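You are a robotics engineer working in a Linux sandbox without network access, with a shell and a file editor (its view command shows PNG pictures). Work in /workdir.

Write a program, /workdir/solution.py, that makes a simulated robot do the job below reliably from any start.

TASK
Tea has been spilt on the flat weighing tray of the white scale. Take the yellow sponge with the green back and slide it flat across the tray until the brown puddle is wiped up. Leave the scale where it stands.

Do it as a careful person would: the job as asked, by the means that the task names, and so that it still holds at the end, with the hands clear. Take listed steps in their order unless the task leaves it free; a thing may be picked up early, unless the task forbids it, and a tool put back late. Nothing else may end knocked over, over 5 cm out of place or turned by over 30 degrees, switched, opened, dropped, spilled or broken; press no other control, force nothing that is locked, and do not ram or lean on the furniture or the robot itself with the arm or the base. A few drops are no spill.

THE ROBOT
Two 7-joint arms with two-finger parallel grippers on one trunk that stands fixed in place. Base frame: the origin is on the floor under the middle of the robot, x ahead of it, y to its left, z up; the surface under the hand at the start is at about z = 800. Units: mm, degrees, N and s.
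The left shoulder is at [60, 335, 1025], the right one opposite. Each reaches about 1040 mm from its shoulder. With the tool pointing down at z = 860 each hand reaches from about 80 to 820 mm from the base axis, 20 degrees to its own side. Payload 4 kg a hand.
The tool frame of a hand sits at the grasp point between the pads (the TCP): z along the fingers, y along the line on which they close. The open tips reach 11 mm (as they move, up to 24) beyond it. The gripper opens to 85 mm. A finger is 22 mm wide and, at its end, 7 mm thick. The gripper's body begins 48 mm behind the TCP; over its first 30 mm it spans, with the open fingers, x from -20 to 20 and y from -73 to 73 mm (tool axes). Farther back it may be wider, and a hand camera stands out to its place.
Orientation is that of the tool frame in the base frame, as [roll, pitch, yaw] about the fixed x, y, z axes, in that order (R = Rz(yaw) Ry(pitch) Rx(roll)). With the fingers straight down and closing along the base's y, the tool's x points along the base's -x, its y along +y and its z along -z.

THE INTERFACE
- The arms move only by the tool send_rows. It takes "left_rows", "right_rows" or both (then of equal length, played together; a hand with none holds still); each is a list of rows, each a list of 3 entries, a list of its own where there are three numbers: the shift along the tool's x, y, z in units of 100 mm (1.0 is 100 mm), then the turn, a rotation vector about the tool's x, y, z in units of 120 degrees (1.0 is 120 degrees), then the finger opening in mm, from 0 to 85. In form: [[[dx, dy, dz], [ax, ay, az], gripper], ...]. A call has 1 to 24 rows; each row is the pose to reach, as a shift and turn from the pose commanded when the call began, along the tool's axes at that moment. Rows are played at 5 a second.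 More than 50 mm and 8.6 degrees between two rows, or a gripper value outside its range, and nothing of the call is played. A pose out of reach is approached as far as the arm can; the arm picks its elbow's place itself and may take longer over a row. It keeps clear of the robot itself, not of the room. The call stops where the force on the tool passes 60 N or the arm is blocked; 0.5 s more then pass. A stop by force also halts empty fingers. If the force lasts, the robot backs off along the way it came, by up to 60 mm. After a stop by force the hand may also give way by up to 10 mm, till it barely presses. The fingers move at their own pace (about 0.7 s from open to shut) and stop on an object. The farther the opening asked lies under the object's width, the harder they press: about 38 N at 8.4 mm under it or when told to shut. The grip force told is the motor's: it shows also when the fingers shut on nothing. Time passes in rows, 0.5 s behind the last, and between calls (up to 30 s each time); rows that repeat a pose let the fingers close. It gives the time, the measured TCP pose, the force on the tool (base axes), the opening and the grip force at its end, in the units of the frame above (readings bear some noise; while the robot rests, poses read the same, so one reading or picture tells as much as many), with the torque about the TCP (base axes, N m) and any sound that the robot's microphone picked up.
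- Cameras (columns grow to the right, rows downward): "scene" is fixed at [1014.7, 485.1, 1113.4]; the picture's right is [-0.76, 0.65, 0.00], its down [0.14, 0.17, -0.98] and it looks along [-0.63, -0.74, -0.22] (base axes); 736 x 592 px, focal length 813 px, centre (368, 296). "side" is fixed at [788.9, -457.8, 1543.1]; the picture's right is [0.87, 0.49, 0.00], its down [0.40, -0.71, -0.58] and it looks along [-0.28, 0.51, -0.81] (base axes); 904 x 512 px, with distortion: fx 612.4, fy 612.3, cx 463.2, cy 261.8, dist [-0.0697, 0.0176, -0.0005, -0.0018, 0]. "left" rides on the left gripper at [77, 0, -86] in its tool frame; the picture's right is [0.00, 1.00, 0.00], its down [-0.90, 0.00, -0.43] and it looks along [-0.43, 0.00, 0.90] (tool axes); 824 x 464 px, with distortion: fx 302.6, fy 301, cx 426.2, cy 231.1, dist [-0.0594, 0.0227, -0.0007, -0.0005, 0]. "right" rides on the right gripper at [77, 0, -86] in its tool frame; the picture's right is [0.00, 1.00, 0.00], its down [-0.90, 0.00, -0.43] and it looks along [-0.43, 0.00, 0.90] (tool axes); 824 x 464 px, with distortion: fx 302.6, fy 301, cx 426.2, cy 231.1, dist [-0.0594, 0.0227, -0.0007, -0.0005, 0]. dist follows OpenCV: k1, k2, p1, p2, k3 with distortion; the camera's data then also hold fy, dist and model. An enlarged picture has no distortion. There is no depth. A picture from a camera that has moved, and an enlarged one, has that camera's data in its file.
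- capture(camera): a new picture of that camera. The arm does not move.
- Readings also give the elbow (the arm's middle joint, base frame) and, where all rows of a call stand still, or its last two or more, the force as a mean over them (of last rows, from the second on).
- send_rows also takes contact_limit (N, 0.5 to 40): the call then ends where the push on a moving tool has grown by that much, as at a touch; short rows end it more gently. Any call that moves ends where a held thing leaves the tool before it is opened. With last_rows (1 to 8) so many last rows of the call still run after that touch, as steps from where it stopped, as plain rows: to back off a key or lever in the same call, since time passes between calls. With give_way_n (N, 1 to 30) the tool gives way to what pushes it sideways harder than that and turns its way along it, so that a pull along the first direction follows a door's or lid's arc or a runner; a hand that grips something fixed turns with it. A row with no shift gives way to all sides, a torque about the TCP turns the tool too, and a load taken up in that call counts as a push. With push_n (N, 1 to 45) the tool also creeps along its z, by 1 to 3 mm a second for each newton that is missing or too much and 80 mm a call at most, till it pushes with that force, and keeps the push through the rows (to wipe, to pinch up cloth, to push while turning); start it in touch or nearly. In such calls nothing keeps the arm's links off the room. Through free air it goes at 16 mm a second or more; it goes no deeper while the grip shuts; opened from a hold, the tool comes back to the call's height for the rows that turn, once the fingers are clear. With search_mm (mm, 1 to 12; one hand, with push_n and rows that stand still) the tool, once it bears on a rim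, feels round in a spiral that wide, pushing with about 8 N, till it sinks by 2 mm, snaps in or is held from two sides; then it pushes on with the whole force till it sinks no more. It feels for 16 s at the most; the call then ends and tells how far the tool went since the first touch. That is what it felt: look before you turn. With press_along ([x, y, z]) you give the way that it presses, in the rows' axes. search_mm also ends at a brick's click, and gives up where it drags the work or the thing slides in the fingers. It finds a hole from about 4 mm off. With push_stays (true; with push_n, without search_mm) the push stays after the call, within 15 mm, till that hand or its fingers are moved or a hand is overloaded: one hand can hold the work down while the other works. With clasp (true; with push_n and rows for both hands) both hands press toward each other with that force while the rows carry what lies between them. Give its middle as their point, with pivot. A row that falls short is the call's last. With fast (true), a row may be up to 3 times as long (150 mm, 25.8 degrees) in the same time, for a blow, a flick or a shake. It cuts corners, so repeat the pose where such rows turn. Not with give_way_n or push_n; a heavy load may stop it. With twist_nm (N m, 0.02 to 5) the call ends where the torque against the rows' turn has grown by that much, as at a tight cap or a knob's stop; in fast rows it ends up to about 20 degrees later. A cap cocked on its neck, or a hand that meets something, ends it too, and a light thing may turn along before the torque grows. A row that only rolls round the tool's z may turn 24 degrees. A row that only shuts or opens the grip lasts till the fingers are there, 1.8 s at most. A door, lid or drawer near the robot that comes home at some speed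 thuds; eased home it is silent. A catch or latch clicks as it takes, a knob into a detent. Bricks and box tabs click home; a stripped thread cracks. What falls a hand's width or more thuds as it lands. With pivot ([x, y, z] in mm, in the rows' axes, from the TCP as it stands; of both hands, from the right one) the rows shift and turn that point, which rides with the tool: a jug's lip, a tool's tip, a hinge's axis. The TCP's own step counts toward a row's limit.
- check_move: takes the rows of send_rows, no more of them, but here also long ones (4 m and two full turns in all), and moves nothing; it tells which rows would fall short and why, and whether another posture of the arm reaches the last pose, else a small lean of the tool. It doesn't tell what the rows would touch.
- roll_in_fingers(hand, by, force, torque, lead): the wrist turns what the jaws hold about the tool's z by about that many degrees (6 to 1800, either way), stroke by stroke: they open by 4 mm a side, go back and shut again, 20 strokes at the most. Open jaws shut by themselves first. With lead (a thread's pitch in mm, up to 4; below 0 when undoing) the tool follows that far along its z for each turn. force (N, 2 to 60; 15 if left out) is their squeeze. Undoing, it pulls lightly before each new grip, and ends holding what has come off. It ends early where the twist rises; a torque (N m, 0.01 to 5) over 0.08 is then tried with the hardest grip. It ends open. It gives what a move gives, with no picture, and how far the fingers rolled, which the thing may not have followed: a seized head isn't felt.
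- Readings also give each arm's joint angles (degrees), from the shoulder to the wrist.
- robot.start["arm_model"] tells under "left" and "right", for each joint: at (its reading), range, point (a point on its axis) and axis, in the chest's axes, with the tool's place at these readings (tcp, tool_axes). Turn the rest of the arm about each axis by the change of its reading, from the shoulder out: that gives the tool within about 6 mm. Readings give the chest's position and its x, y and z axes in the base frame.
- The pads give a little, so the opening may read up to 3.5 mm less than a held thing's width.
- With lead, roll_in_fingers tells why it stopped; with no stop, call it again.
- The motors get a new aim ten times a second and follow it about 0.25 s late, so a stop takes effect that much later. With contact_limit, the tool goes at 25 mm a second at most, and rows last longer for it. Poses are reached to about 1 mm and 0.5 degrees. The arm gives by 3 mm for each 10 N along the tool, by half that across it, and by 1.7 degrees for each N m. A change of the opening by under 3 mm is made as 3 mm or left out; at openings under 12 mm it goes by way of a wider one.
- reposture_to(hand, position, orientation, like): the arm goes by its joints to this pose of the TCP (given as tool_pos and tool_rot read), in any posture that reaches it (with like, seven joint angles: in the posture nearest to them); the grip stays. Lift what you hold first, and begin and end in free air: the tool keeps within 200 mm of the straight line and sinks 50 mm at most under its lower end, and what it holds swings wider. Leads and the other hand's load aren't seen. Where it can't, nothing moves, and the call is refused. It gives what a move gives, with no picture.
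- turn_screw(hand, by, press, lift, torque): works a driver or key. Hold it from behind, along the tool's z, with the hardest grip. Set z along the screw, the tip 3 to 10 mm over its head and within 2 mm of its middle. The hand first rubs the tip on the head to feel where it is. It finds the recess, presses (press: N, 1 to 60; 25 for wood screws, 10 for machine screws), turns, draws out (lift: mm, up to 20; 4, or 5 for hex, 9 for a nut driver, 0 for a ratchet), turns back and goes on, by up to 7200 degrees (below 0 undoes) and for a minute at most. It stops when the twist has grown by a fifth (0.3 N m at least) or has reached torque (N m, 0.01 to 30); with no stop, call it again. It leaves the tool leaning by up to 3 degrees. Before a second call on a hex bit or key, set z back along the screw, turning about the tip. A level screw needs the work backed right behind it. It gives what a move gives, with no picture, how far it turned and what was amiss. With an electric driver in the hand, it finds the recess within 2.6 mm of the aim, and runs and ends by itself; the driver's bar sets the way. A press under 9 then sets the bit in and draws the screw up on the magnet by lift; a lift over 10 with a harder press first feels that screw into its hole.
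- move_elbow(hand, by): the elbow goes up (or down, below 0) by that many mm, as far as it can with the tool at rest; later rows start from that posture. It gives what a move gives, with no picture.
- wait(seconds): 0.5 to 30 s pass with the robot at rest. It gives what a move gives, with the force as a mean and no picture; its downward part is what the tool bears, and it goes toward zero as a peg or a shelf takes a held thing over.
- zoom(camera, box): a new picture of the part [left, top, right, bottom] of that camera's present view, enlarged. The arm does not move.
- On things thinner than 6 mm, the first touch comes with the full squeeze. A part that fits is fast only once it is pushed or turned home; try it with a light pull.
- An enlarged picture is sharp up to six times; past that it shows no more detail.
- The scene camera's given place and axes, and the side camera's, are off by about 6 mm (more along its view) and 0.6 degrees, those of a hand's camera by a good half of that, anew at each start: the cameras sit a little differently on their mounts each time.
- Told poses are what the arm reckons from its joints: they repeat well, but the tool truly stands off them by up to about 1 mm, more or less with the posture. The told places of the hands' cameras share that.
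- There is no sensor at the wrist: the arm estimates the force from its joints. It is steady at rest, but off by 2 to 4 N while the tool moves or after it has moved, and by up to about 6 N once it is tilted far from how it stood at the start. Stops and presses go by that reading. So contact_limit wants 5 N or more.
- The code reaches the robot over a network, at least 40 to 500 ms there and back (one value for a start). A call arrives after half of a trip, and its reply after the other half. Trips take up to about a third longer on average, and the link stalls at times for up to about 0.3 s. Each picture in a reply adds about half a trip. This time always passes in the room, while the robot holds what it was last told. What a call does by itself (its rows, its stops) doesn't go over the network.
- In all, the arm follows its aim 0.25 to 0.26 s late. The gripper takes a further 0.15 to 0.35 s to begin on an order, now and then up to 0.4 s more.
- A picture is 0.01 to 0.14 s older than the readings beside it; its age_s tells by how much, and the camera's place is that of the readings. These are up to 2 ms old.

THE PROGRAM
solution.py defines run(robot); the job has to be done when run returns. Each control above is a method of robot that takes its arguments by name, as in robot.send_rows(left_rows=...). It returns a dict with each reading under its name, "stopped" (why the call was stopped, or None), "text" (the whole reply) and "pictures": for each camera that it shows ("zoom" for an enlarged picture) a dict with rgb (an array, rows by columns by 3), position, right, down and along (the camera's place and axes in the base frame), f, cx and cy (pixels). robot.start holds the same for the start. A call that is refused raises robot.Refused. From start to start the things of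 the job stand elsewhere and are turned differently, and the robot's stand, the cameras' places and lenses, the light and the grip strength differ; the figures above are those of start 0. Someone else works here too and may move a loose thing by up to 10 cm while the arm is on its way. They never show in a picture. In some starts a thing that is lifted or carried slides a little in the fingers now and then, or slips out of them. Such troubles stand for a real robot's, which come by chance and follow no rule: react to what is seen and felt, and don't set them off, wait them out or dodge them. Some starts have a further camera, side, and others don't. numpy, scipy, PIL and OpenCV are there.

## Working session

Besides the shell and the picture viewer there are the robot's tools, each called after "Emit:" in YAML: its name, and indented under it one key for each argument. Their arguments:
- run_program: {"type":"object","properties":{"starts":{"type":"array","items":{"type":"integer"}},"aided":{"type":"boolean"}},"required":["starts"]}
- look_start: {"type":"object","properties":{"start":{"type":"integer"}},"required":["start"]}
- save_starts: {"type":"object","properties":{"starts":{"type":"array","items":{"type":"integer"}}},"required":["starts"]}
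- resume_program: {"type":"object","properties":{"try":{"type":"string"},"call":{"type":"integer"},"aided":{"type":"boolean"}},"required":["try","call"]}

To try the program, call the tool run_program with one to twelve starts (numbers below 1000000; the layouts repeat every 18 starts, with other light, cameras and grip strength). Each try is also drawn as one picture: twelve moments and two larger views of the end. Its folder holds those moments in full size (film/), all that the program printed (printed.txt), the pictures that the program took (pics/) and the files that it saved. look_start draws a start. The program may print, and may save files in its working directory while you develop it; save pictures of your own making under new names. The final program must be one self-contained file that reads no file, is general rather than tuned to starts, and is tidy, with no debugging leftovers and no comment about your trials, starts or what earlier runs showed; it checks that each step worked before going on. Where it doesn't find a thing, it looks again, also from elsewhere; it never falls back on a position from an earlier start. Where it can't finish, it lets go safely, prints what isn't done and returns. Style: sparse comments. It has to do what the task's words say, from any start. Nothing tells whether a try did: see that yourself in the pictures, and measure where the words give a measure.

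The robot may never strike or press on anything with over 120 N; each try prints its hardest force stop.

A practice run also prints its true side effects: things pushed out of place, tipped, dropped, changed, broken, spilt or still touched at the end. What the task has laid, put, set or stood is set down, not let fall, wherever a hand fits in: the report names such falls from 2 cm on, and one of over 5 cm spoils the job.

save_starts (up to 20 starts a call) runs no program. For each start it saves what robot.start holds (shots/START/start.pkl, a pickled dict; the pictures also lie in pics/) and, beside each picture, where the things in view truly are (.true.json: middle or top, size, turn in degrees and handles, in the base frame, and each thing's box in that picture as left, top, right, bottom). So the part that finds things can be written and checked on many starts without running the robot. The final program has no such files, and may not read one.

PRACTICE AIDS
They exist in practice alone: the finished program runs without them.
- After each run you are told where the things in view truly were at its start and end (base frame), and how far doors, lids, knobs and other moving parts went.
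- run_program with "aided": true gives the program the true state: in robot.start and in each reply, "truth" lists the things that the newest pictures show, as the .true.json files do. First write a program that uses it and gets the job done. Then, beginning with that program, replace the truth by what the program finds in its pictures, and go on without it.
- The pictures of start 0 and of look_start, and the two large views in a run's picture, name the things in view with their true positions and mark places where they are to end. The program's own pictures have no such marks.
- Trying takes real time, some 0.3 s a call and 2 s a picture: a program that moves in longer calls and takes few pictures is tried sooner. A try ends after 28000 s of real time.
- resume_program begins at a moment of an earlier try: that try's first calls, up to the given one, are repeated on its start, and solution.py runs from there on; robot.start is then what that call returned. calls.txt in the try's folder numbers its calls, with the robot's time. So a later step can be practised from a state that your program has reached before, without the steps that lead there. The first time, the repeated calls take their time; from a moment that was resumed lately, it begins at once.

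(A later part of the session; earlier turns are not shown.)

Emit:
run_program:
  starts: [752796,319321,893036,440931,956038,832487,890808,787165,643256]

```text
start 752796: the program ran to its end; ended at 181 s after 118 calls; force stops 0; side effects: none; picture: runs/012_start752796/film.png
truly, at the start (base frame, mm): sponge middle [588.0, -222.0, 816.0]; navy twin pack middle [712.0, 140.0, 814.0], turned -93.0 degrees; bench scale tare button middle [694.0, -55.0, 819.0], slid to -0.0 (shut 0.0, open 2.0); slate twin pack middle [720.0, 186.0, 814.0], turned -110.0 degrees; jade blue cord spool middle [753.0, 259.0, 922.0], turned -90.0 degrees; wrapped striped spool middle [707.0, 232.0, 813.0], turned -106.0 degrees; whale-fall blue cord spool middle [753.0, 289.0, 922.0], turned -90.0 degrees; kraft sample tray middle [770.0, 280.0, 944.0], turned -90.0 degrees; wrapped purple cone middle [738.0, 265.0, 815.0], turned -100.0 degrees; moonlight blue cord spool middle [782.0, 288.0, 956.0], turned -90.0 degrees; bench scale middle [780.0, 0.0, 809.0], turned -90.0 degrees; prussian blue cord spool middle [753.0, 318.0, 922.0], turned -90.0 degrees; mailing box lid middle [706.0, -200.0, 842.0], turned to -0.0 degrees (shut 0.0, open 115.0); spray bottle trigger middle [538.0, -607.0, 1025.0], turned to -0.0 degrees (shut 0.0, open 20.0); wrapped red and teal spool middle [771.0, 224.0, 818.0], turned -103.0 degrees; wave blue cord spool middle [782.0, 318.0, 956.0], turned -90.0 degrees
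truly, at the end (base frame, mm): sponge middle [587.0, -223.0, 816.0]; spray bottle trigger middle [538.0, -607.0, 1025.0], turned to -0.0 degrees (shut 0.0, open 20.0); spray bottle middle [570.0, -625.0, 935.0], turned -30.0 degrees; prussian blue cord spool middle [753.0, 318.0, 922.0], turned -90.0 degrees; whale-fall blue cord spool middle [753.0, 289.0, 922.0], turned -90.0 degrees; moonlight blue cord spool middle [782.0, 288.0, 956.0], turned -90.0 degrees; jade blue cord spool middle [753.0, 259.0, 922.0], turned -90.0 degrees; kraft sample tray middle [770.0, 280.0, 944.0], turned -90.0 degrees; green cord sample sachet middle [690.0, -445.0, 801.0], turned -96.0 degrees; wrapped dusky rose spool middle [700.0, 358.0, 815.0], turned -17.0 degrees; red cord sample sachet middle [700.0, -365.0, 801.0], turned -86.0 degrees; yellow cord sample sachet middle [700.0, -525.0, 801.0], turned -81.0 degrees; clear pack of orange cord middle [737.0, 464.0, 815.0], turned -90.0 degrees; wrapped plum spool middle [746.0, 346.0, 815.0], turned -111.0 degrees; wrapped purple cone middle [738.0, 265.0, 815.0], turned -100.0 degrees; mailing box lid middle [706.0, -200.0, 842.0], turned to -0.0 degrees (shut 0.0, open 115.0)
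truly, parts that move: bench scale tare button slides from 0 (shut) to 2 (open) mm: -0 at the start, -0 to -0 on the way, -0 at the end; mailing box lid turns from 0 (shut) to 115 (open) degrees: -0 at the start, -0 to -0 on the way, -0 at the end; spray bottle trigger turns from 0 (shut) to 20 (open) degrees: -0 at the start, -0 to -0 on the way, -0 at the end; print button slides from 0 (shut) to 2 (open) mm: -0 at the start, -0 to -0 on the way, -0 at the end; printer power switch turns from -12 (shut) to 12 (open) degrees: -12 at the start, -12 to -12 on the way, -12 at the end; printer lid turns from 0 (shut) to 105 (open) degrees: -0 at the start, -0 to -0 on the way, -0 at the end
The tea is wiped up and the sponge is back in its place.

start 319321: the program ran to its end; ended at 118 s after 69 calls; force stops 0; side effects: none; picture: runs/012_start319321/film.png
truly, at the start (base frame, mm): sponge middle [453.0, 196.0, 816.0]; iceland blue cord spool middle [703.0, 398.0, 922.0], turned -90.0 degrees; prussian blue cord spool middle [703.0, 368.0, 922.0], turned -90.0 degrees; whale-fall blue cord spool middle [703.0, 339.0, 922.0], turned -90.0 degrees; jade blue cord spool middle [703.0, 309.0, 922.0], turned -90.0 degrees; sea blue cord spool middle [732.0, 397.0, 956.0], turned -90.0 degrees; wave blue cord spool middle [732.0, 368.0, 956.0], turned -90.0 degrees; moonlight blue cord spool middle [732.0, 338.0, 956.0], turned -90.0 degrees; kraft sample tray middle [720.0, 330.0, 944.0], turned -90.0 degrees; wrapped dusky rose spool middle [650.0, 408.0, 815.0], turned -17.0 degrees; mailing box lid middle [656.0, -150.0, 842.0], turned to -0.0 degrees (shut 0.0, open 115.0); wrapped striped spool middle [657.0, 282.0, 813.0], turned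 -106.0 degrees; wrapped purple cone middle [688.0, 315.0, 815.0], turned -100.0 degrees; wrapped lilac spool middle [627.0, 541.0, 814.0], turned 174.0 degrees; wrapped plum spool middle [696.0, 396.0, 815.0], turned -111.0 degrees; purple twin pack middle [703.0, 351.0, 814.0], turned -110.0 degrees
truly, at the end (base frame, mm): sponge middle [451.0, 197.0, 816.0]; spray bottle trigger middle [488.0, -557.0, 1025.0], turned to -0.0 degrees (shut 0.0, open 20.0); iceland blue cord spool middle [703.0, 398.0, 922.0], turned -90.0 degrees; spray bottle middle [520.0, -575.0, 935.0], turned -30.0 degrees; prussian blue cord spool middle [703.0, 368.0, 922.0], turned -90.0 degrees; sea blue cord spool middle [732.0, 397.0, 956.0], turned -90.0 degrees; whale-fall blue cord spool middle [703.0, 339.0, 922.0], turned -90.0 degrees; wave blue cord spool middle [732.0, 368.0, 956.0], turned -90.0 degrees; moonlight blue cord spool middle [732.0, 338.0, 956.0], turned -90.0 degrees; jade blue cord spool middle [703.0, 309.0, 922.0], turned -90.0 degrees; kraft sample tray middle [720.0, 330.0, 944.0], turned -90.0 degrees; wrapped dusky rose spool middle [650.0, 408.0, 815.0], turned -17.0 degrees; green cord sample sachet middle [640.0, -395.0, 801.0], turned -96.0 degrees; yellow cord sample sachet middle [650.0, -475.0, 801.0], turned -81.0 degrees; red cord sample sachet middle [650.0, -315.0, 801.0], turned -86.0 degrees; wrapped lilac spool middle [627.0, 541.0, 814.0], turned 174.0 degrees
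truly, parts that move: mailing box lid turns from 0 (shut) to 115 (open) degrees: -0 at the start, -0 to -0 on the way, -0 at the end; bench scale tare button slides from 0 (shut) to 2 (open) mm: -0 at the start, -0 to -0 on the way, -0 at the end; spray bottle trigger turns from 0 (shut) to 20 (open) degrees: -0 at the start, -0 to -0 on the way, -0 at the end; printer power switch turns from -12 (shut) to 12 (open) degrees: -12 at the start, -12 to -12 on the way, -12 at the end; print button slides from 0 (shut) to 2 (open) mm: -0 at the start, -0 to -0 on the way, -0 at the end
The tea is wiped up and the sponge is back in its place.

start 893036: the program ran to its end; ended at 201 s after 119 calls; force stops 0; side effects: none; picture: runs/012_start893036/film.png
truly, at the start (base frame, mm): sponge middle [430.0, 31.0, 816.0]; mailing box lid middle [706.0, -150.0, 842.0], turned to -0.0 degrees (shut 0.0, open 115.0); kraft mailing box middle [715.0, -150.0, 821.0], turned -90.0 degrees; red cord sample sachet middle [700.0, -315.0, 801.0], turned -86.0 degrees; green cord sample sachet middle [690.0, -395.0, 801.0], turned -96.0 degrees; bench scale tare button middle [694.0, -5.0, 819.0], slid to -0.0 (shut 0.0, open 2.0); spray bottle trigger middle [538.0, -557.0, 1025.0], turned to -0.0 degrees (shut 0.0, open 20.0); jade blue cord spool middle [753.0, 309.0, 922.0], turned -90.0 degrees; whale-fall blue cord spool middle [753.0, 339.0, 922.0], turned -90.0 degrees; prussian blue cord spool middle [753.0, 368.0, 922.0], turned -90.0 degrees; moonlight blue cord spool middle [782.0, 338.0, 956.0], turned -90.0 degrees; kraft sample tray middle [770.0, 330.0, 944.0], turned -90.0 degrees; iceland blue cord spool middle [753.0, 398.0, 922.0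], turned -90.0 degrees; wave blue cord spool middle [782.0, 368.0, 956.0], turned -90.0 degrees; sea blue cord spool middle [782.0, 397.0, 956.0], turned -90.0 degrees; wrapped striped spool middle [707.0, 282.0, 813.0], turned -106.0 degrees
truly, at the end (base frame, mm): sponge middle [429.0, 28.0, 816.0]; spray bottle trigger middle [538.0, -557.0, 1025.0], turned to -0.0 degrees (shut 0.0, open 20.0); spray bottle middle [570.0, -575.0, 935.0], turned -30.0 degrees; iceland blue cord spool middle [753.0, 398.0, 922.0], turned -90.0 degrees; prussian blue cord spool middle [753.0, 368.0, 922.0], turned -90.0 degrees; whale-fall blue cord spool middle [753.0, 339.0, 922.0], turned -90.0 degrees; sea blue cord spool middle [782.0, 397.0, 956.0], turned -90.0 degrees; wave blue cord spool middle [782.0, 368.0, 956.0], turned -90.0 degrees; jade blue cord spool middle [753.0, 309.0, 922.0], turned -90.0 degrees; moonlight blue cord spool middle [782.0, 338.0, 956.0], turned -90.0 degrees; kraft sample tray middle [770.0, 330.0, 944.0], turned -90.0 degrees; green cord sample sachet middle [690.0, -395.0, 801.0], turned -96.0 degrees; yellow cord sample sachet middle [700.0, -475.0, 801.0], turned -81.0 degrees; red cord sample sachet middle [700.0, -315.0, 801.0], turned -86.0 degrees; wrapped lilac spool middle [677.0, 541.0, 814.0], turned 174.0 degrees; wrapped striped spool middle [707.0, 282.0, 813.0], turned -106.0 degrees
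truly, parts that move: mailing box lid turns from 0 (shut) to 115 (open) degrees: -0 at the start, -0 to -0 on the way, -0 at the end; bench scale tare button slides from 0 (shut) to 2 (open) mm: -0 at the start, -0 to -0 on the way, -0 at the end; spray bottle trigger turns from 0 (shut) to 20 (open) degrees: -0 at the start, -0 to -0 on the way, -0 at the end; sealer arm turns from 0 (shut) to 24 (open) degrees: -0 at the start, -0 to -0 on the way, -0 at the end; printer power switch turns from -12 (shut) to 12 (open) degrees: -12 at the start, -12 to -12 on the way, -12 at the end; print button slides from 0 (shut) to 2 (open) mm: -0 at the start, -0 to -0 on the way, -0 at the end; printer lid turns from 0 (shut) to 105 (open) degrees: -0 at the start, -0 to -0 on the way, -0 at the end
The tea is wiped up and the sponge is back in its place.

start 440931: the program ran to its end; ended at 143 s after 71 calls; force stops 0; side effects: none; picture: runs/012_start440931/film.png
truly, at the start (base frame, mm): sponge middle [439.0, -52.0, 816.0]; jade blue cord spool middle [703.0, 309.0, 922.0], turned -90.0 degrees; whale-fall blue cord spool middle [703.0, 339.0, 922.0], turned -90.0 degrees; kraft sample tray middle [720.0, 330.0, 944.0], turned -90.0 degrees; moonlight blue cord spool middle [732.0, 338.0, 956.0], turned -90.0 degrees; prussian blue cord spool middle [703.0, 368.0, 922.0], turned -90.0 degrees; mailing box lid middle [656.0, -150.0, 842.0], turned to -0.0 degrees (shut 0.0, open 115.0); wave blue cord spool middle [732.0, 368.0, 956.0], turned -90.0 degrees; iceland blue cord spool middle [703.0, 398.0, 922.0], turned -90.0 degrees; wrapped striped spool middle [657.0, 282.0, 813.0], turned -106.0 degrees; sea blue cord spool middle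 [732.0, 397.0, 956.0], turned -90.0 degrees; slate twin pack middle [670.0, 236.0, 814.0], turned -110.0 degrees; wrapped purple cone middle [688.0, 315.0, 815.0], turned -100.0 degrees; navy twin pack middle [662.0, 190.0, 814.0], turned -93.0 degrees; kraft mailing box middle [665.0, -150.0, 821.0], turned -90.0 degrees; wrapped dusky rose spool middle [650.0, 408.0, 815.0], turned -17.0 degrees
truly, at the end (base frame, mm): sponge middle [440.0, -51.0, 816.0]; spray bottle trigger middle [488.0, -557.0, 1025.0], turned to -0.0 degrees (shut 0.0, open 20.0); spray bottle middle [520.0, -575.0, 935.0], turned -30.0 degrees; jade blue cord spool middle [703.0, 309.0, 922.0], turned -90.0 degrees; kraft sample tray middle [720.0, 330.0, 944.0], turned -90.0 degrees; wrapped dusky rose spool middle [650.0, 408.0, 815.0], turned -17.0 degrees; green cord sample sachet middle [640.0, -395.0, 801.0], turned -96.0 degrees; yellow cord sample sachet middle [650.0, -475.0, 801.0], turned -81.0 degrees; red cord sample sachet middle [650.0, -315.0, 801.0], turned -86.0 degrees; wrapped lilac spool middle [627.0, 541.0, 814.0], turned 174.0 degrees; wrapped purple cone middle [688.0, 315.0, 815.0], turned -100.0 degrees; wrapped plum spool middle [696.0, 396.0, 815.0], turned -111.0 degrees; wrapped striped spool middle [657.0, 282.0, 813.0], turned -106.0 degrees; purple twin pack middle [703.0, 351.0, 814.0], turned -110.0 degrees; clear pack of orange cord middle [687.0, 514.0, 815.0], turned -90.0 degrees; wrapped coral spool middle [638.0, 586.0, 814.0], turned 72.0 degrees
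truly, parts that move: mailing box lid turns from 0 (shut) to 115 (open) degrees: -0 at the start, -0 to -0 on the way, -0 at the end; bench scale tare button slides from 0 (shut) to 2 (open) mm: -0 at the start, -0 to -0 on the way, -0 at the end; spray bottle trigger turns from 0 (shut) to 20 (open) degrees: -0 at the start, -0 to -0 on the way, -0 at the end; sealer arm turns from 0 (shut) to 24 (open) degrees: -0 at the start, -0 to -0 on the way, -0 at the end; sealer timer dial turns from -90 (shut) to 90 (open) degrees: -90 at the start, -90 to -90 on the way, -90 at the end; printer power switch turns from -12 (shut) to 12 (open) degrees: -12 at the start, -12 to -12 on the way, -12 at the end; print button slides from 0 (shut) to 2 (open) mm: -0 at the start, -0 to -0 on the way, -0 at the end; printer lid turns from 0 (shut) to 105 (open) degrees: -0 at the start, -0 to -0 on the way, -0 at the end
The tea is wiped up and the sponge is back in its place.

start 956038: the program ran to its end; ended at 168 s after 112 calls; force stops 0; side effects: none; picture: runs/012_start956038/film.png
truly, at the start (base frame, mm): sponge middle [399.0, -73.0, 816.0]; jade blue cord spool middle [703.0, 209.0, 922.0], turned -90.0 degrees; whale-fall blue cord spool middle [703.0, 239.0, 922.0], turned -90.0 degrees; prussian blue cord spool middle [703.0, 268.0, 922.0], turned -90.0 degrees; moonlight blue cord spool middle [732.0, 238.0, 956.0], turned -90.0 degrees; kraft sample tray middle [720.0, 230.0, 944.0], turned -90.0 degrees; wave blue cord spool middle [732.0, 268.0, 956.0], turned -90.0 degrees; iceland blue cord spool middle [703.0, 298.0, 922.0], turned -90.0 degrees; sea blue cord spool middle [732.0, 297.0, 956.0], turned -90.0 degrees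; wrapped striped spool middle [657.0, 182.0, 813.0], turned -106.0 degrees; wrapped purple cone middle [688.0, 215.0, 815.0], turned -100.0 degrees; slate twin pack middle [670.0, 136.0, 814.0], turned -110.0 degrees; wrapped dusky rose spool middle [650.0, 308.0, 815.0], turned -17.0 degrees; mailing box lid middle [656.0, -250.0, 842.0], turned to -0.0 degrees (shut 0.0, open 115.0); navy twin pack middle [662.0, 90.0, 814.0], turned -93.0 degrees; purple twin pack middle [703.0, 251.0, 814.0], turned -110.0 degrees
truly, at the end (base frame, mm): sponge middle [400.0, -68.0, 816.0]; spray bottle trigger middle [488.0, -657.0, 1025.0], turned to -0.0 degrees (shut 0.0, open 20.0); wrapped lilac spool middle [627.0, 441.0, 814.0], turned 174.0 degrees; wrapped coral spool middle [638.0, 486.0, 814.0], turned 72.0 degrees; red cord sample sachet middle [650.0, -415.0, 801.0], turned -86.0 degrees; kraft sample tray middle [720.0, 230.0, 944.0], turned -90.0 degrees; wrapped dusky rose spool middle [650.0, 308.0, 815.0], turned -17.0 degrees; green cord sample sachet middle [640.0, -495.0, 801.0], turned -96.0 degrees; mailing box lid middle [656.0, -250.0, 842.0], turned to -0.0 degrees (shut 0.0, open 115.0); clear pack of orange cord middle [687.0, 414.0, 815.0], turned -90.0 degrees; spray bottle middle [520.0, -675.0, 935.0], turned -30.0 degrees; wrapped plum spool middle [696.0, 296.0, 815.0], turned -111.0 degrees; kraft mailing box middle [665.0, -250.0, 821.0], turned -90.0 degrees; blossom twin pack middle [685.0, 539.0, 814.0], turned -52.0 degrees; yellow cord sample sachet middle [650.0, -575.0, 801.0], turned -81.0 degrees; wrapped ivory spool middle [654.0, 593.0, 814.0], turned 46.0 degrees
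truly, parts that move: mailing box lid turns from 0 (shut) to 115 (open) degrees: -0 at the start, -0 to -0 on the way, -0 at the end; bench scale tare button slides from 0 (shut) to 2 (open) mm: -0 at the start, -0 to -0 on the way, -0 at the end; spray bottle trigger turns from 0 (shut) to 20 (open) degrees: -0 at the start, -0 to -0 on the way, -0 at the end; printer power switch turns from -12 (shut) to 12 (open) degrees: -12 at the start, -12 to -12 on the way, -12 at the end; print button slides from 0 (shut) to 2 (open) mm: -0 at the start, -0 to -0 on the way, -0 at the end; printer lid turns from 0 (shut) to 105 (open) degrees: -0 at the start, -0 to -0 on the way, -0 at the end
The tea is wiped up and the sponge is back in its place.

start 832487: the program ran to its end; ended at 118 s after 73 calls; force stops 0; side effects: none; picture: runs/012_start832487/film.png
truly, at the start (base frame, mm): sponge middle [565.0, -172.0, 816.0]; mailing box lid middle [706.0, -200.0, 842.0], turned to -0.0 degrees (shut 0.0, open 115.0); spray bottle trigger middle [538.0, -607.0, 1025.0], turned to -0.0 degrees (shut 0.0, open 20.0); red cord sample sachet middle [700.0, -365.0, 801.0], turned -86.0 degrees; kraft mailing box middle [715.0, -200.0, 821.0], turned -90.0 degrees; navy twin pack middle [712.0, 140.0, 814.0], turned -93.0 degrees; bench scale tare button middle [694.0, -55.0, 819.0], slid to -0.0 (shut 0.0, open 2.0); jade blue cord spool middle [753.0, 259.0, 922.0], turned -90.0 degrees; green cord sample sachet middle [690.0, -445.0, 801.0], turned -96.0 degrees; slate twin pack middle [720.0, 186.0, 814.0], turned -110.0 degrees; wrapped striped spool middle [707.0, 232.0, 813.0], turned -106.0 degrees; whale-fall blue cord spool middle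 [753.0, 289.0, 922.0], turned -90.0 degrees; kraft sample tray middle [770.0, 280.0, 944.0], turned -90.0 degrees; moonlight blue cord spool middle [782.0, 288.0, 956.0], turned -90.0 degrees; prussian blue cord spool middle [753.0, 318.0, 922.0], turned -90.0 degrees; spray bottle middle [570.0, -625.0, 935.0], turned -30.0 degrees
truly, at the end (base frame, mm): sponge middle [570.0, -172.0, 816.0]; spray bottle trigger middle [538.0, -607.0, 1025.0], turned to -0.0 degrees (shut 0.0, open 20.0); spray bottle middle [570.0, -625.0, 935.0], turned -30.0 degrees; iceland blue cord spool middle [753.0, 348.0, 922.0], turned -90.0 degrees; prussian blue cord spool middle [753.0, 318.0, 922.0], turned -90.0 degrees; whale-fall blue cord spool middle [753.0, 289.0, 922.0], turned -90.0 degrees; jade blue cord spool middle [753.0, 259.0, 922.0], turned -90.0 degrees; kraft sample tray middle [770.0, 280.0, 944.0], turned -90.0 degrees; wrapped lilac spool middle [677.0, 491.0, 814.0], turned 174.0 degrees; green cord sample sachet middle [690.0, -445.0, 801.0], turned -96.0 degrees; wrapped dusky rose spool middle [700.0, 358.0, 815.0], turned -17.0 degrees; red cord sample sachet middle [700.0, -365.0, 801.0], turned -86.0 degrees; wrapped coral spool middle [688.0, 536.0, 814.0], turned 72.0 degrees; yellow cord sample sachet middle [700.0, -525.0, 801.0], turned -81.0 degrees; clear pack of orange cord middle [737.0, 464.0, 815.0], turned -90.0 degrees; wrapped plum spool middle [746.0, 346.0, 815.0], turned -111.0 degrees
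truly, parts that move: mailing box lid turns from 0 (shut) to 115 (open) degrees: -0 at the start, -0 to -0 on the way, -0 at the end; spray bottle trigger turns from 0 (shut) to 20 (open) degrees: -0 at the start, -0 to -0 on the way, -0 at the end; bench scale tare button slides from 0 (shut) to 2 (open) mm: -0 at the start, -0 to -0 on the way, -0 at the end; printer power switch turns from -12 (shut) to 12 (open) degrees: -12 at the start, -12 to -12 on the way, -12 at the end; print button slides from 0 (shut) to 2 (open) mm: -0 at the start, -0 to -0 on the way, -0 at the end
The tea is wiped up and the sponge is back in its place.

start 890808: the program ran to its end; ended at 112 s after 71 calls; force stops 0; side effects: none; picture: runs/012_start890808/film.png
truly, at the start (base frame, mm): sponge middle [481.0, 255.0, 816.0]; whale-fall blue cord spool middle [803.0, 289.0, 922.0], turned -90.0 degrees; jade blue cord spool middle [803.0, 259.0, 922.0], turned -90.0 degrees; prussian blue cord spool middle [803.0, 318.0, 922.0], turned -90.0 degrees; iceland blue cord spool middle [803.0, 348.0, 922.0], turned -90.0 degrees; wrapped dusky rose spool middle [750.0, 358.0, 815.0], turned -17.0 degrees; kraft sample tray middle [820.0, 280.0, 944.0], turned -90.0 degrees; moonlight blue cord spool middle [832.0, 288.0, 956.0], turned -90.0 degrees; wrapped striped spool middle [757.0, 232.0, 813.0], turned -106.0 degrees; wave blue cord spool middle [832.0, 318.0, 956.0], turned -90.0 degrees; sea blue cord spool middle [832.0, 347.0, 956.0], turned -90.0 degrees; wrapped purple cone middle [788.0, 265.0, 815.0], turned -100.0 degrees; slate twin pack middle [770.0, 186.0, 814.0], turned -110.0 degrees; navy twin pack middle [762.0, 140.0, 814.0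], turned -93.0 degrees; wrapped plum spool middle [796.0, 346.0, 815.0], turned -111.0 degrees; wrapped lilac spool middle [727.0, 491.0, 814.0], turned 174.0 degrees
truly, at the end (base frame, mm): sponge middle [480.0, 255.0, 816.0]; spray bottle trigger middle [588.0, -607.0, 1025.0], turned to -0.0 degrees (shut 0.0, open 20.0); spray bottle middle [620.0, -625.0, 935.0], turned -30.0 degrees; iceland blue cord spool middle [803.0, 348.0, 922.0], turned -90.0 degrees; prussian blue cord spool middle [803.0, 318.0, 922.0], turned -90.0 degrees; sea blue cord spool middle [832.0, 347.0, 956.0], turned -90.0 degrees; whale-fall blue cord spool middle [803.0, 289.0, 922.0], turned -90.0 degrees; wrapped lilac spool middle [727.0, 491.0, 814.0], turned 174.0 degrees; green cord sample sachet middle [740.0, -445.0, 801.0], turned -96.0 degrees; wave blue cord spool middle [832.0, 318.0, 956.0], turned -90.0 degrees; wrapped dusky rose spool middle [750.0, 358.0, 815.0], turned -17.0 degrees; red cord sample sachet middle [750.0, -365.0, 801.0], turned -86.0 degrees; jade blue cord spool middle [803.0, 259.0, 922.0], turned -90.0 degrees; moonlight blue cord spool middle [832.0, 288.0, 956.0], turned -90.0 degrees; kraft sample tray middle [820.0, 280.0, 944.0], turned -90.0 degrees; wrapped coral spool middle [738.0, 536.0, 814.0], turned 72.0 degrees
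truly, parts that move: bench scale tare button slides from 0 (shut) to 2 (open) mm: -0 at the start, -0 to -0 on the way, -0 at the end; mailing box lid turns from 0 (shut) to 115 (open) degrees: -0 at the start, -0 to -0 on the way, -0 at the end; spray bottle trigger turns from 0 (shut) to 20 (open) degrees: -0 at the start, -0 to -0 on the way, -0 at the end; printer power switch turns from -12 (shut) to 12 (open) degrees: -12 at the start, -12 to -12 on the way, -12 at the end; print button slides from 0 (shut) to 2 (open) mm: -0 at the start, -0 to -0 on the way, -0 at the end; printer lid turns from 0 (shut) to 105 (open) degrees: -0 at the start, -0 to -0 on the way, -0 at the end
The tea is wiped up and the sponge is back in its place.

start 787165: the program ran to its end; ended at 128 s after 71 calls; force stops 0; side effects: none; picture: runs/012_start787165/film.png
truly, at the start (base frame, mm): sponge middle [536.0, 99.0, 816.0]; jade blue cord spool middle [803.0, 309.0, 922.0], turned -90.0 degrees; whale-fall blue cord spool middle [803.0, 339.0, 922.0], turned -90.0 degrees; wrapped striped spool middle [757.0, 282.0, 813.0], turned -106.0 degrees; prussian blue cord spool middle [803.0, 368.0, 922.0], turned -90.0 degrees; navy twin pack middle [762.0, 190.0, 814.0], turned -93.0 degrees; slate twin pack middle [770.0, 236.0, 814.0], turned -110.0 degrees; kraft sample tray middle [820.0, 330.0, 944.0], turned -90.0 degrees; moonlight blue cord spool middle [832.0, 338.0, 956.0], turned -90.0 degrees; iceland blue cord spool middle [803.0, 398.0, 922.0], turned -90.0 degrees; wrapped purple cone middle [788.0, 315.0, 815.0], turned -100.0 degrees; wave blue cord spool middle [832.0, 368.0, 956.0], turned -90.0 degrees; wrapped dusky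 rose spool middle [750.0, 408.0, 815.0], turned -17.0 degrees; mailing box lid middle [756.0, -150.0, 842.0], turned to -0.0 degrees (shut 0.0, open 115.0); sea blue cord spool middle [832.0, 397.0, 956.0], turned -90.0 degrees; purple twin pack middle [803.0, 351.0, 814.0], turned -110.0 degrees
truly, at the end (base frame, mm): sponge middle [539.0, 99.0, 816.0]; spray bottle trigger middle [588.0, -557.0, 1025.0], turned to -0.0 degrees (shut 0.0, open 20.0); spray bottle middle [620.0, -575.0, 935.0], turned -30.0 degrees; iceland blue cord spool middle [803.0, 398.0, 922.0], turned -90.0 degrees; prussian blue cord spool middle [803.0, 368.0, 922.0], turned -90.0 degrees; whale-fall blue cord spool middle [803.0, 339.0, 922.0], turned -90.0 degrees; jade blue cord spool middle [803.0, 309.0, 922.0], turned -90.0 degrees; sea blue cord spool middle [832.0, 397.0, 956.0], turned -90.0 degrees; wave blue cord spool middle [832.0, 368.0, 956.0], turned -90.0 degrees; moonlight blue cord spool middle [832.0, 338.0, 956.0], turned -90.0 degrees; green cord sample sachet middle [740.0, -395.0, 801.0], turned -96.0 degrees; kraft sample tray middle [820.0, 330.0, 944.0], turned -90.0 degrees; wrapped dusky rose spool middle [750.0, 408.0, 815.0], turned -17.0 degrees; yellow cord sample sachet middle [750.0, -475.0, 801.0], turned -81.0 degrees; wrapped lilac spool middle [727.0, 541.0, 814.0], turned 174.0 degrees; red cord sample sachet middle [750.0, -315.0, 801.0], turned -86.0 degrees
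truly, parts that move: mailing box lid turns from 0 (shut) to 115 (open) degrees: -0 at the start, -0 to -0 on the way, -0 at the end; bench scale tare button slides from 0 (shut) to 2 (open) mm: -0 at the start, -0 to -0 on the way, -0 at the end; spray bottle trigger turns from 0 (shut) to 20 (open) degrees: -0 at the start, -0 to -0 on the way, -0 at the end; printer power switch turns from -12 (shut) to 12 (open) degrees: -12 at the start, -12 to -12 on the way, -12 at the end; print button slides from 0 (shut) to 2 (open) mm: -0 at the start, -0 to -0 on the way, -0 at the end
The tea is wiped up and the sponge is back in its place.

start 643256: the program ran to its end; ended at 102 s after 65 calls; force stops 0; side effects: none; picture: runs/012_start643256/film.png
truly, at the start (base frame, mm): sponge middle [480.0, -71.0, 816.0]; jade blue cord spool middle [753.0, 209.0, 922.0], turned -90.0 degrees; whale-fall blue cord spool middle [753.0, 239.0, 922.0], turned -90.0 degrees; prussian blue cord spool middle [753.0, 268.0, 922.0], turned -90.0 degrees; wrapped striped spool middle [707.0, 182.0, 813.0], turned -106.0 degrees; kraft sample tray middle [770.0, 230.0, 944.0], turned -90.0 degrees; slate twin pack middle [720.0, 136.0, 814.0], turned -110.0 degrees; navy twin pack middle [712.0, 90.0, 814.0], turned -93.0 degrees; iceland blue cord spool middle [753.0, 298.0, 922.0], turned -90.0 degrees; wave blue cord spool middle [782.0, 268.0, 956.0], turned -90.0 degrees; wrapped purple cone middle [738.0, 215.0, 815.0], turned -100.0 degrees; wrapped dusky rose spool middle [700.0, 308.0, 815.0], turned -17.0 degrees; purple twin pack middle [753.0, 251.0, 814.0], turned -110.0 degrees; mailing box lid middle [706.0, -250.0, 842.0], turned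 to -0.0 degrees (shut 0.0, open 115.0); wrapped red and teal spool middle [771.0, 174.0, 818.0], turned -103.0 degrees; wrapped plum spool middle [746.0, 296.0, 815.0], turned -111.0 degrees
truly, at the end (base frame, mm): sponge middle [480.0, -70.0, 816.0]; spray bottle trigger middle [538.0, -657.0, 1025.0], turned to -0.0 degrees (shut 0.0, open 20.0); iceland blue cord spool middle [753.0, 298.0, 922.0], turned -90.0 degrees; wrapped lilac spool middle [677.0, 441.0, 814.0], turned 174.0 degrees; prussian blue cord spool middle [753.0, 268.0, 922.0], turned -90.0 degrees; wave blue cord spool middle [782.0, 268.0, 956.0], turned -90.0 degrees; wrapped coral spool middle [688.0, 486.0, 814.0], turned 72.0 degrees; red cord sample sachet middle [700.0, -415.0, 801.0], turned -86.0 degrees; whale-fall blue cord spool middle [753.0, 239.0, 922.0], turned -90.0 degrees; spray bottle middle [570.0, -675.0, 935.0], turned -30.0 degrees; green cord sample sachet middle [690.0, -495.0, 801.0], turned -96.0 degrees; wrapped dusky rose spool middle [700.0, 308.0, 815.0], turned -17.0 degrees; mailing box lid middle [706.0, -250.0, 842.0], turned to -0.0 degrees (shut 0.0, open 115.0); kraft sample tray middle [770.0, 230.0, 944.0], turned -90.0 degrees; jade blue cord spool middle [753.0, 209.0, 922.0], turned -90.0 degrees; clear pack of orange cord middle [737.0, 414.0, 815.0], turned -90.0 degrees
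truly, parts that move: mailing box lid turns from 0 (shut) to 115 (open) degrees: -0 at the start, -0 to -0 on the way, -0 at the end; spray bottle trigger turns from 0 (shut) to 20 (open) degrees: -0 at the start, -0 to -0 on the way, -0 at the end; bench scale tare button slides from 0 (shut) to 2 (open) mm: -0 at the start, -0 to -0 on the way, -0 at the end; printer power switch turns from -12 (shut) to 12 (open) degrees: -12 at the start, -12 to -12 on the way, -12 at the end; print button slides from 0 (shut) to 2 (open) mm: -0 at the start, -0 to -0 on the way, -0 at the end; printer lid turns from 0 (shut) to 105 (open) degrees: -0 at the start, -0 to -0 on the way, -0 at the end
The tea is wiped up and the sponge is back in its place.
```

```bash
cd /workdir && md5sum solution.py core.py && ls runs | tail -20 && wc -l solution.py
```

```text
35a710bc24aa82bd638a083f3d648d1e  solution.py
35a710bc24aa82bd638a083f3d648d1e  core.py
009_start115
009_start116
010_start102
010_start103
010_start111
010_start114
010_start115
010_start117
011_start109
011_start114
011_start115
012_start319321
012_start440931
012_start643256
012_start752796
012_start787165
012_start832487
012_start890808
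012_start893036
012_start956038
658 solution.py
```

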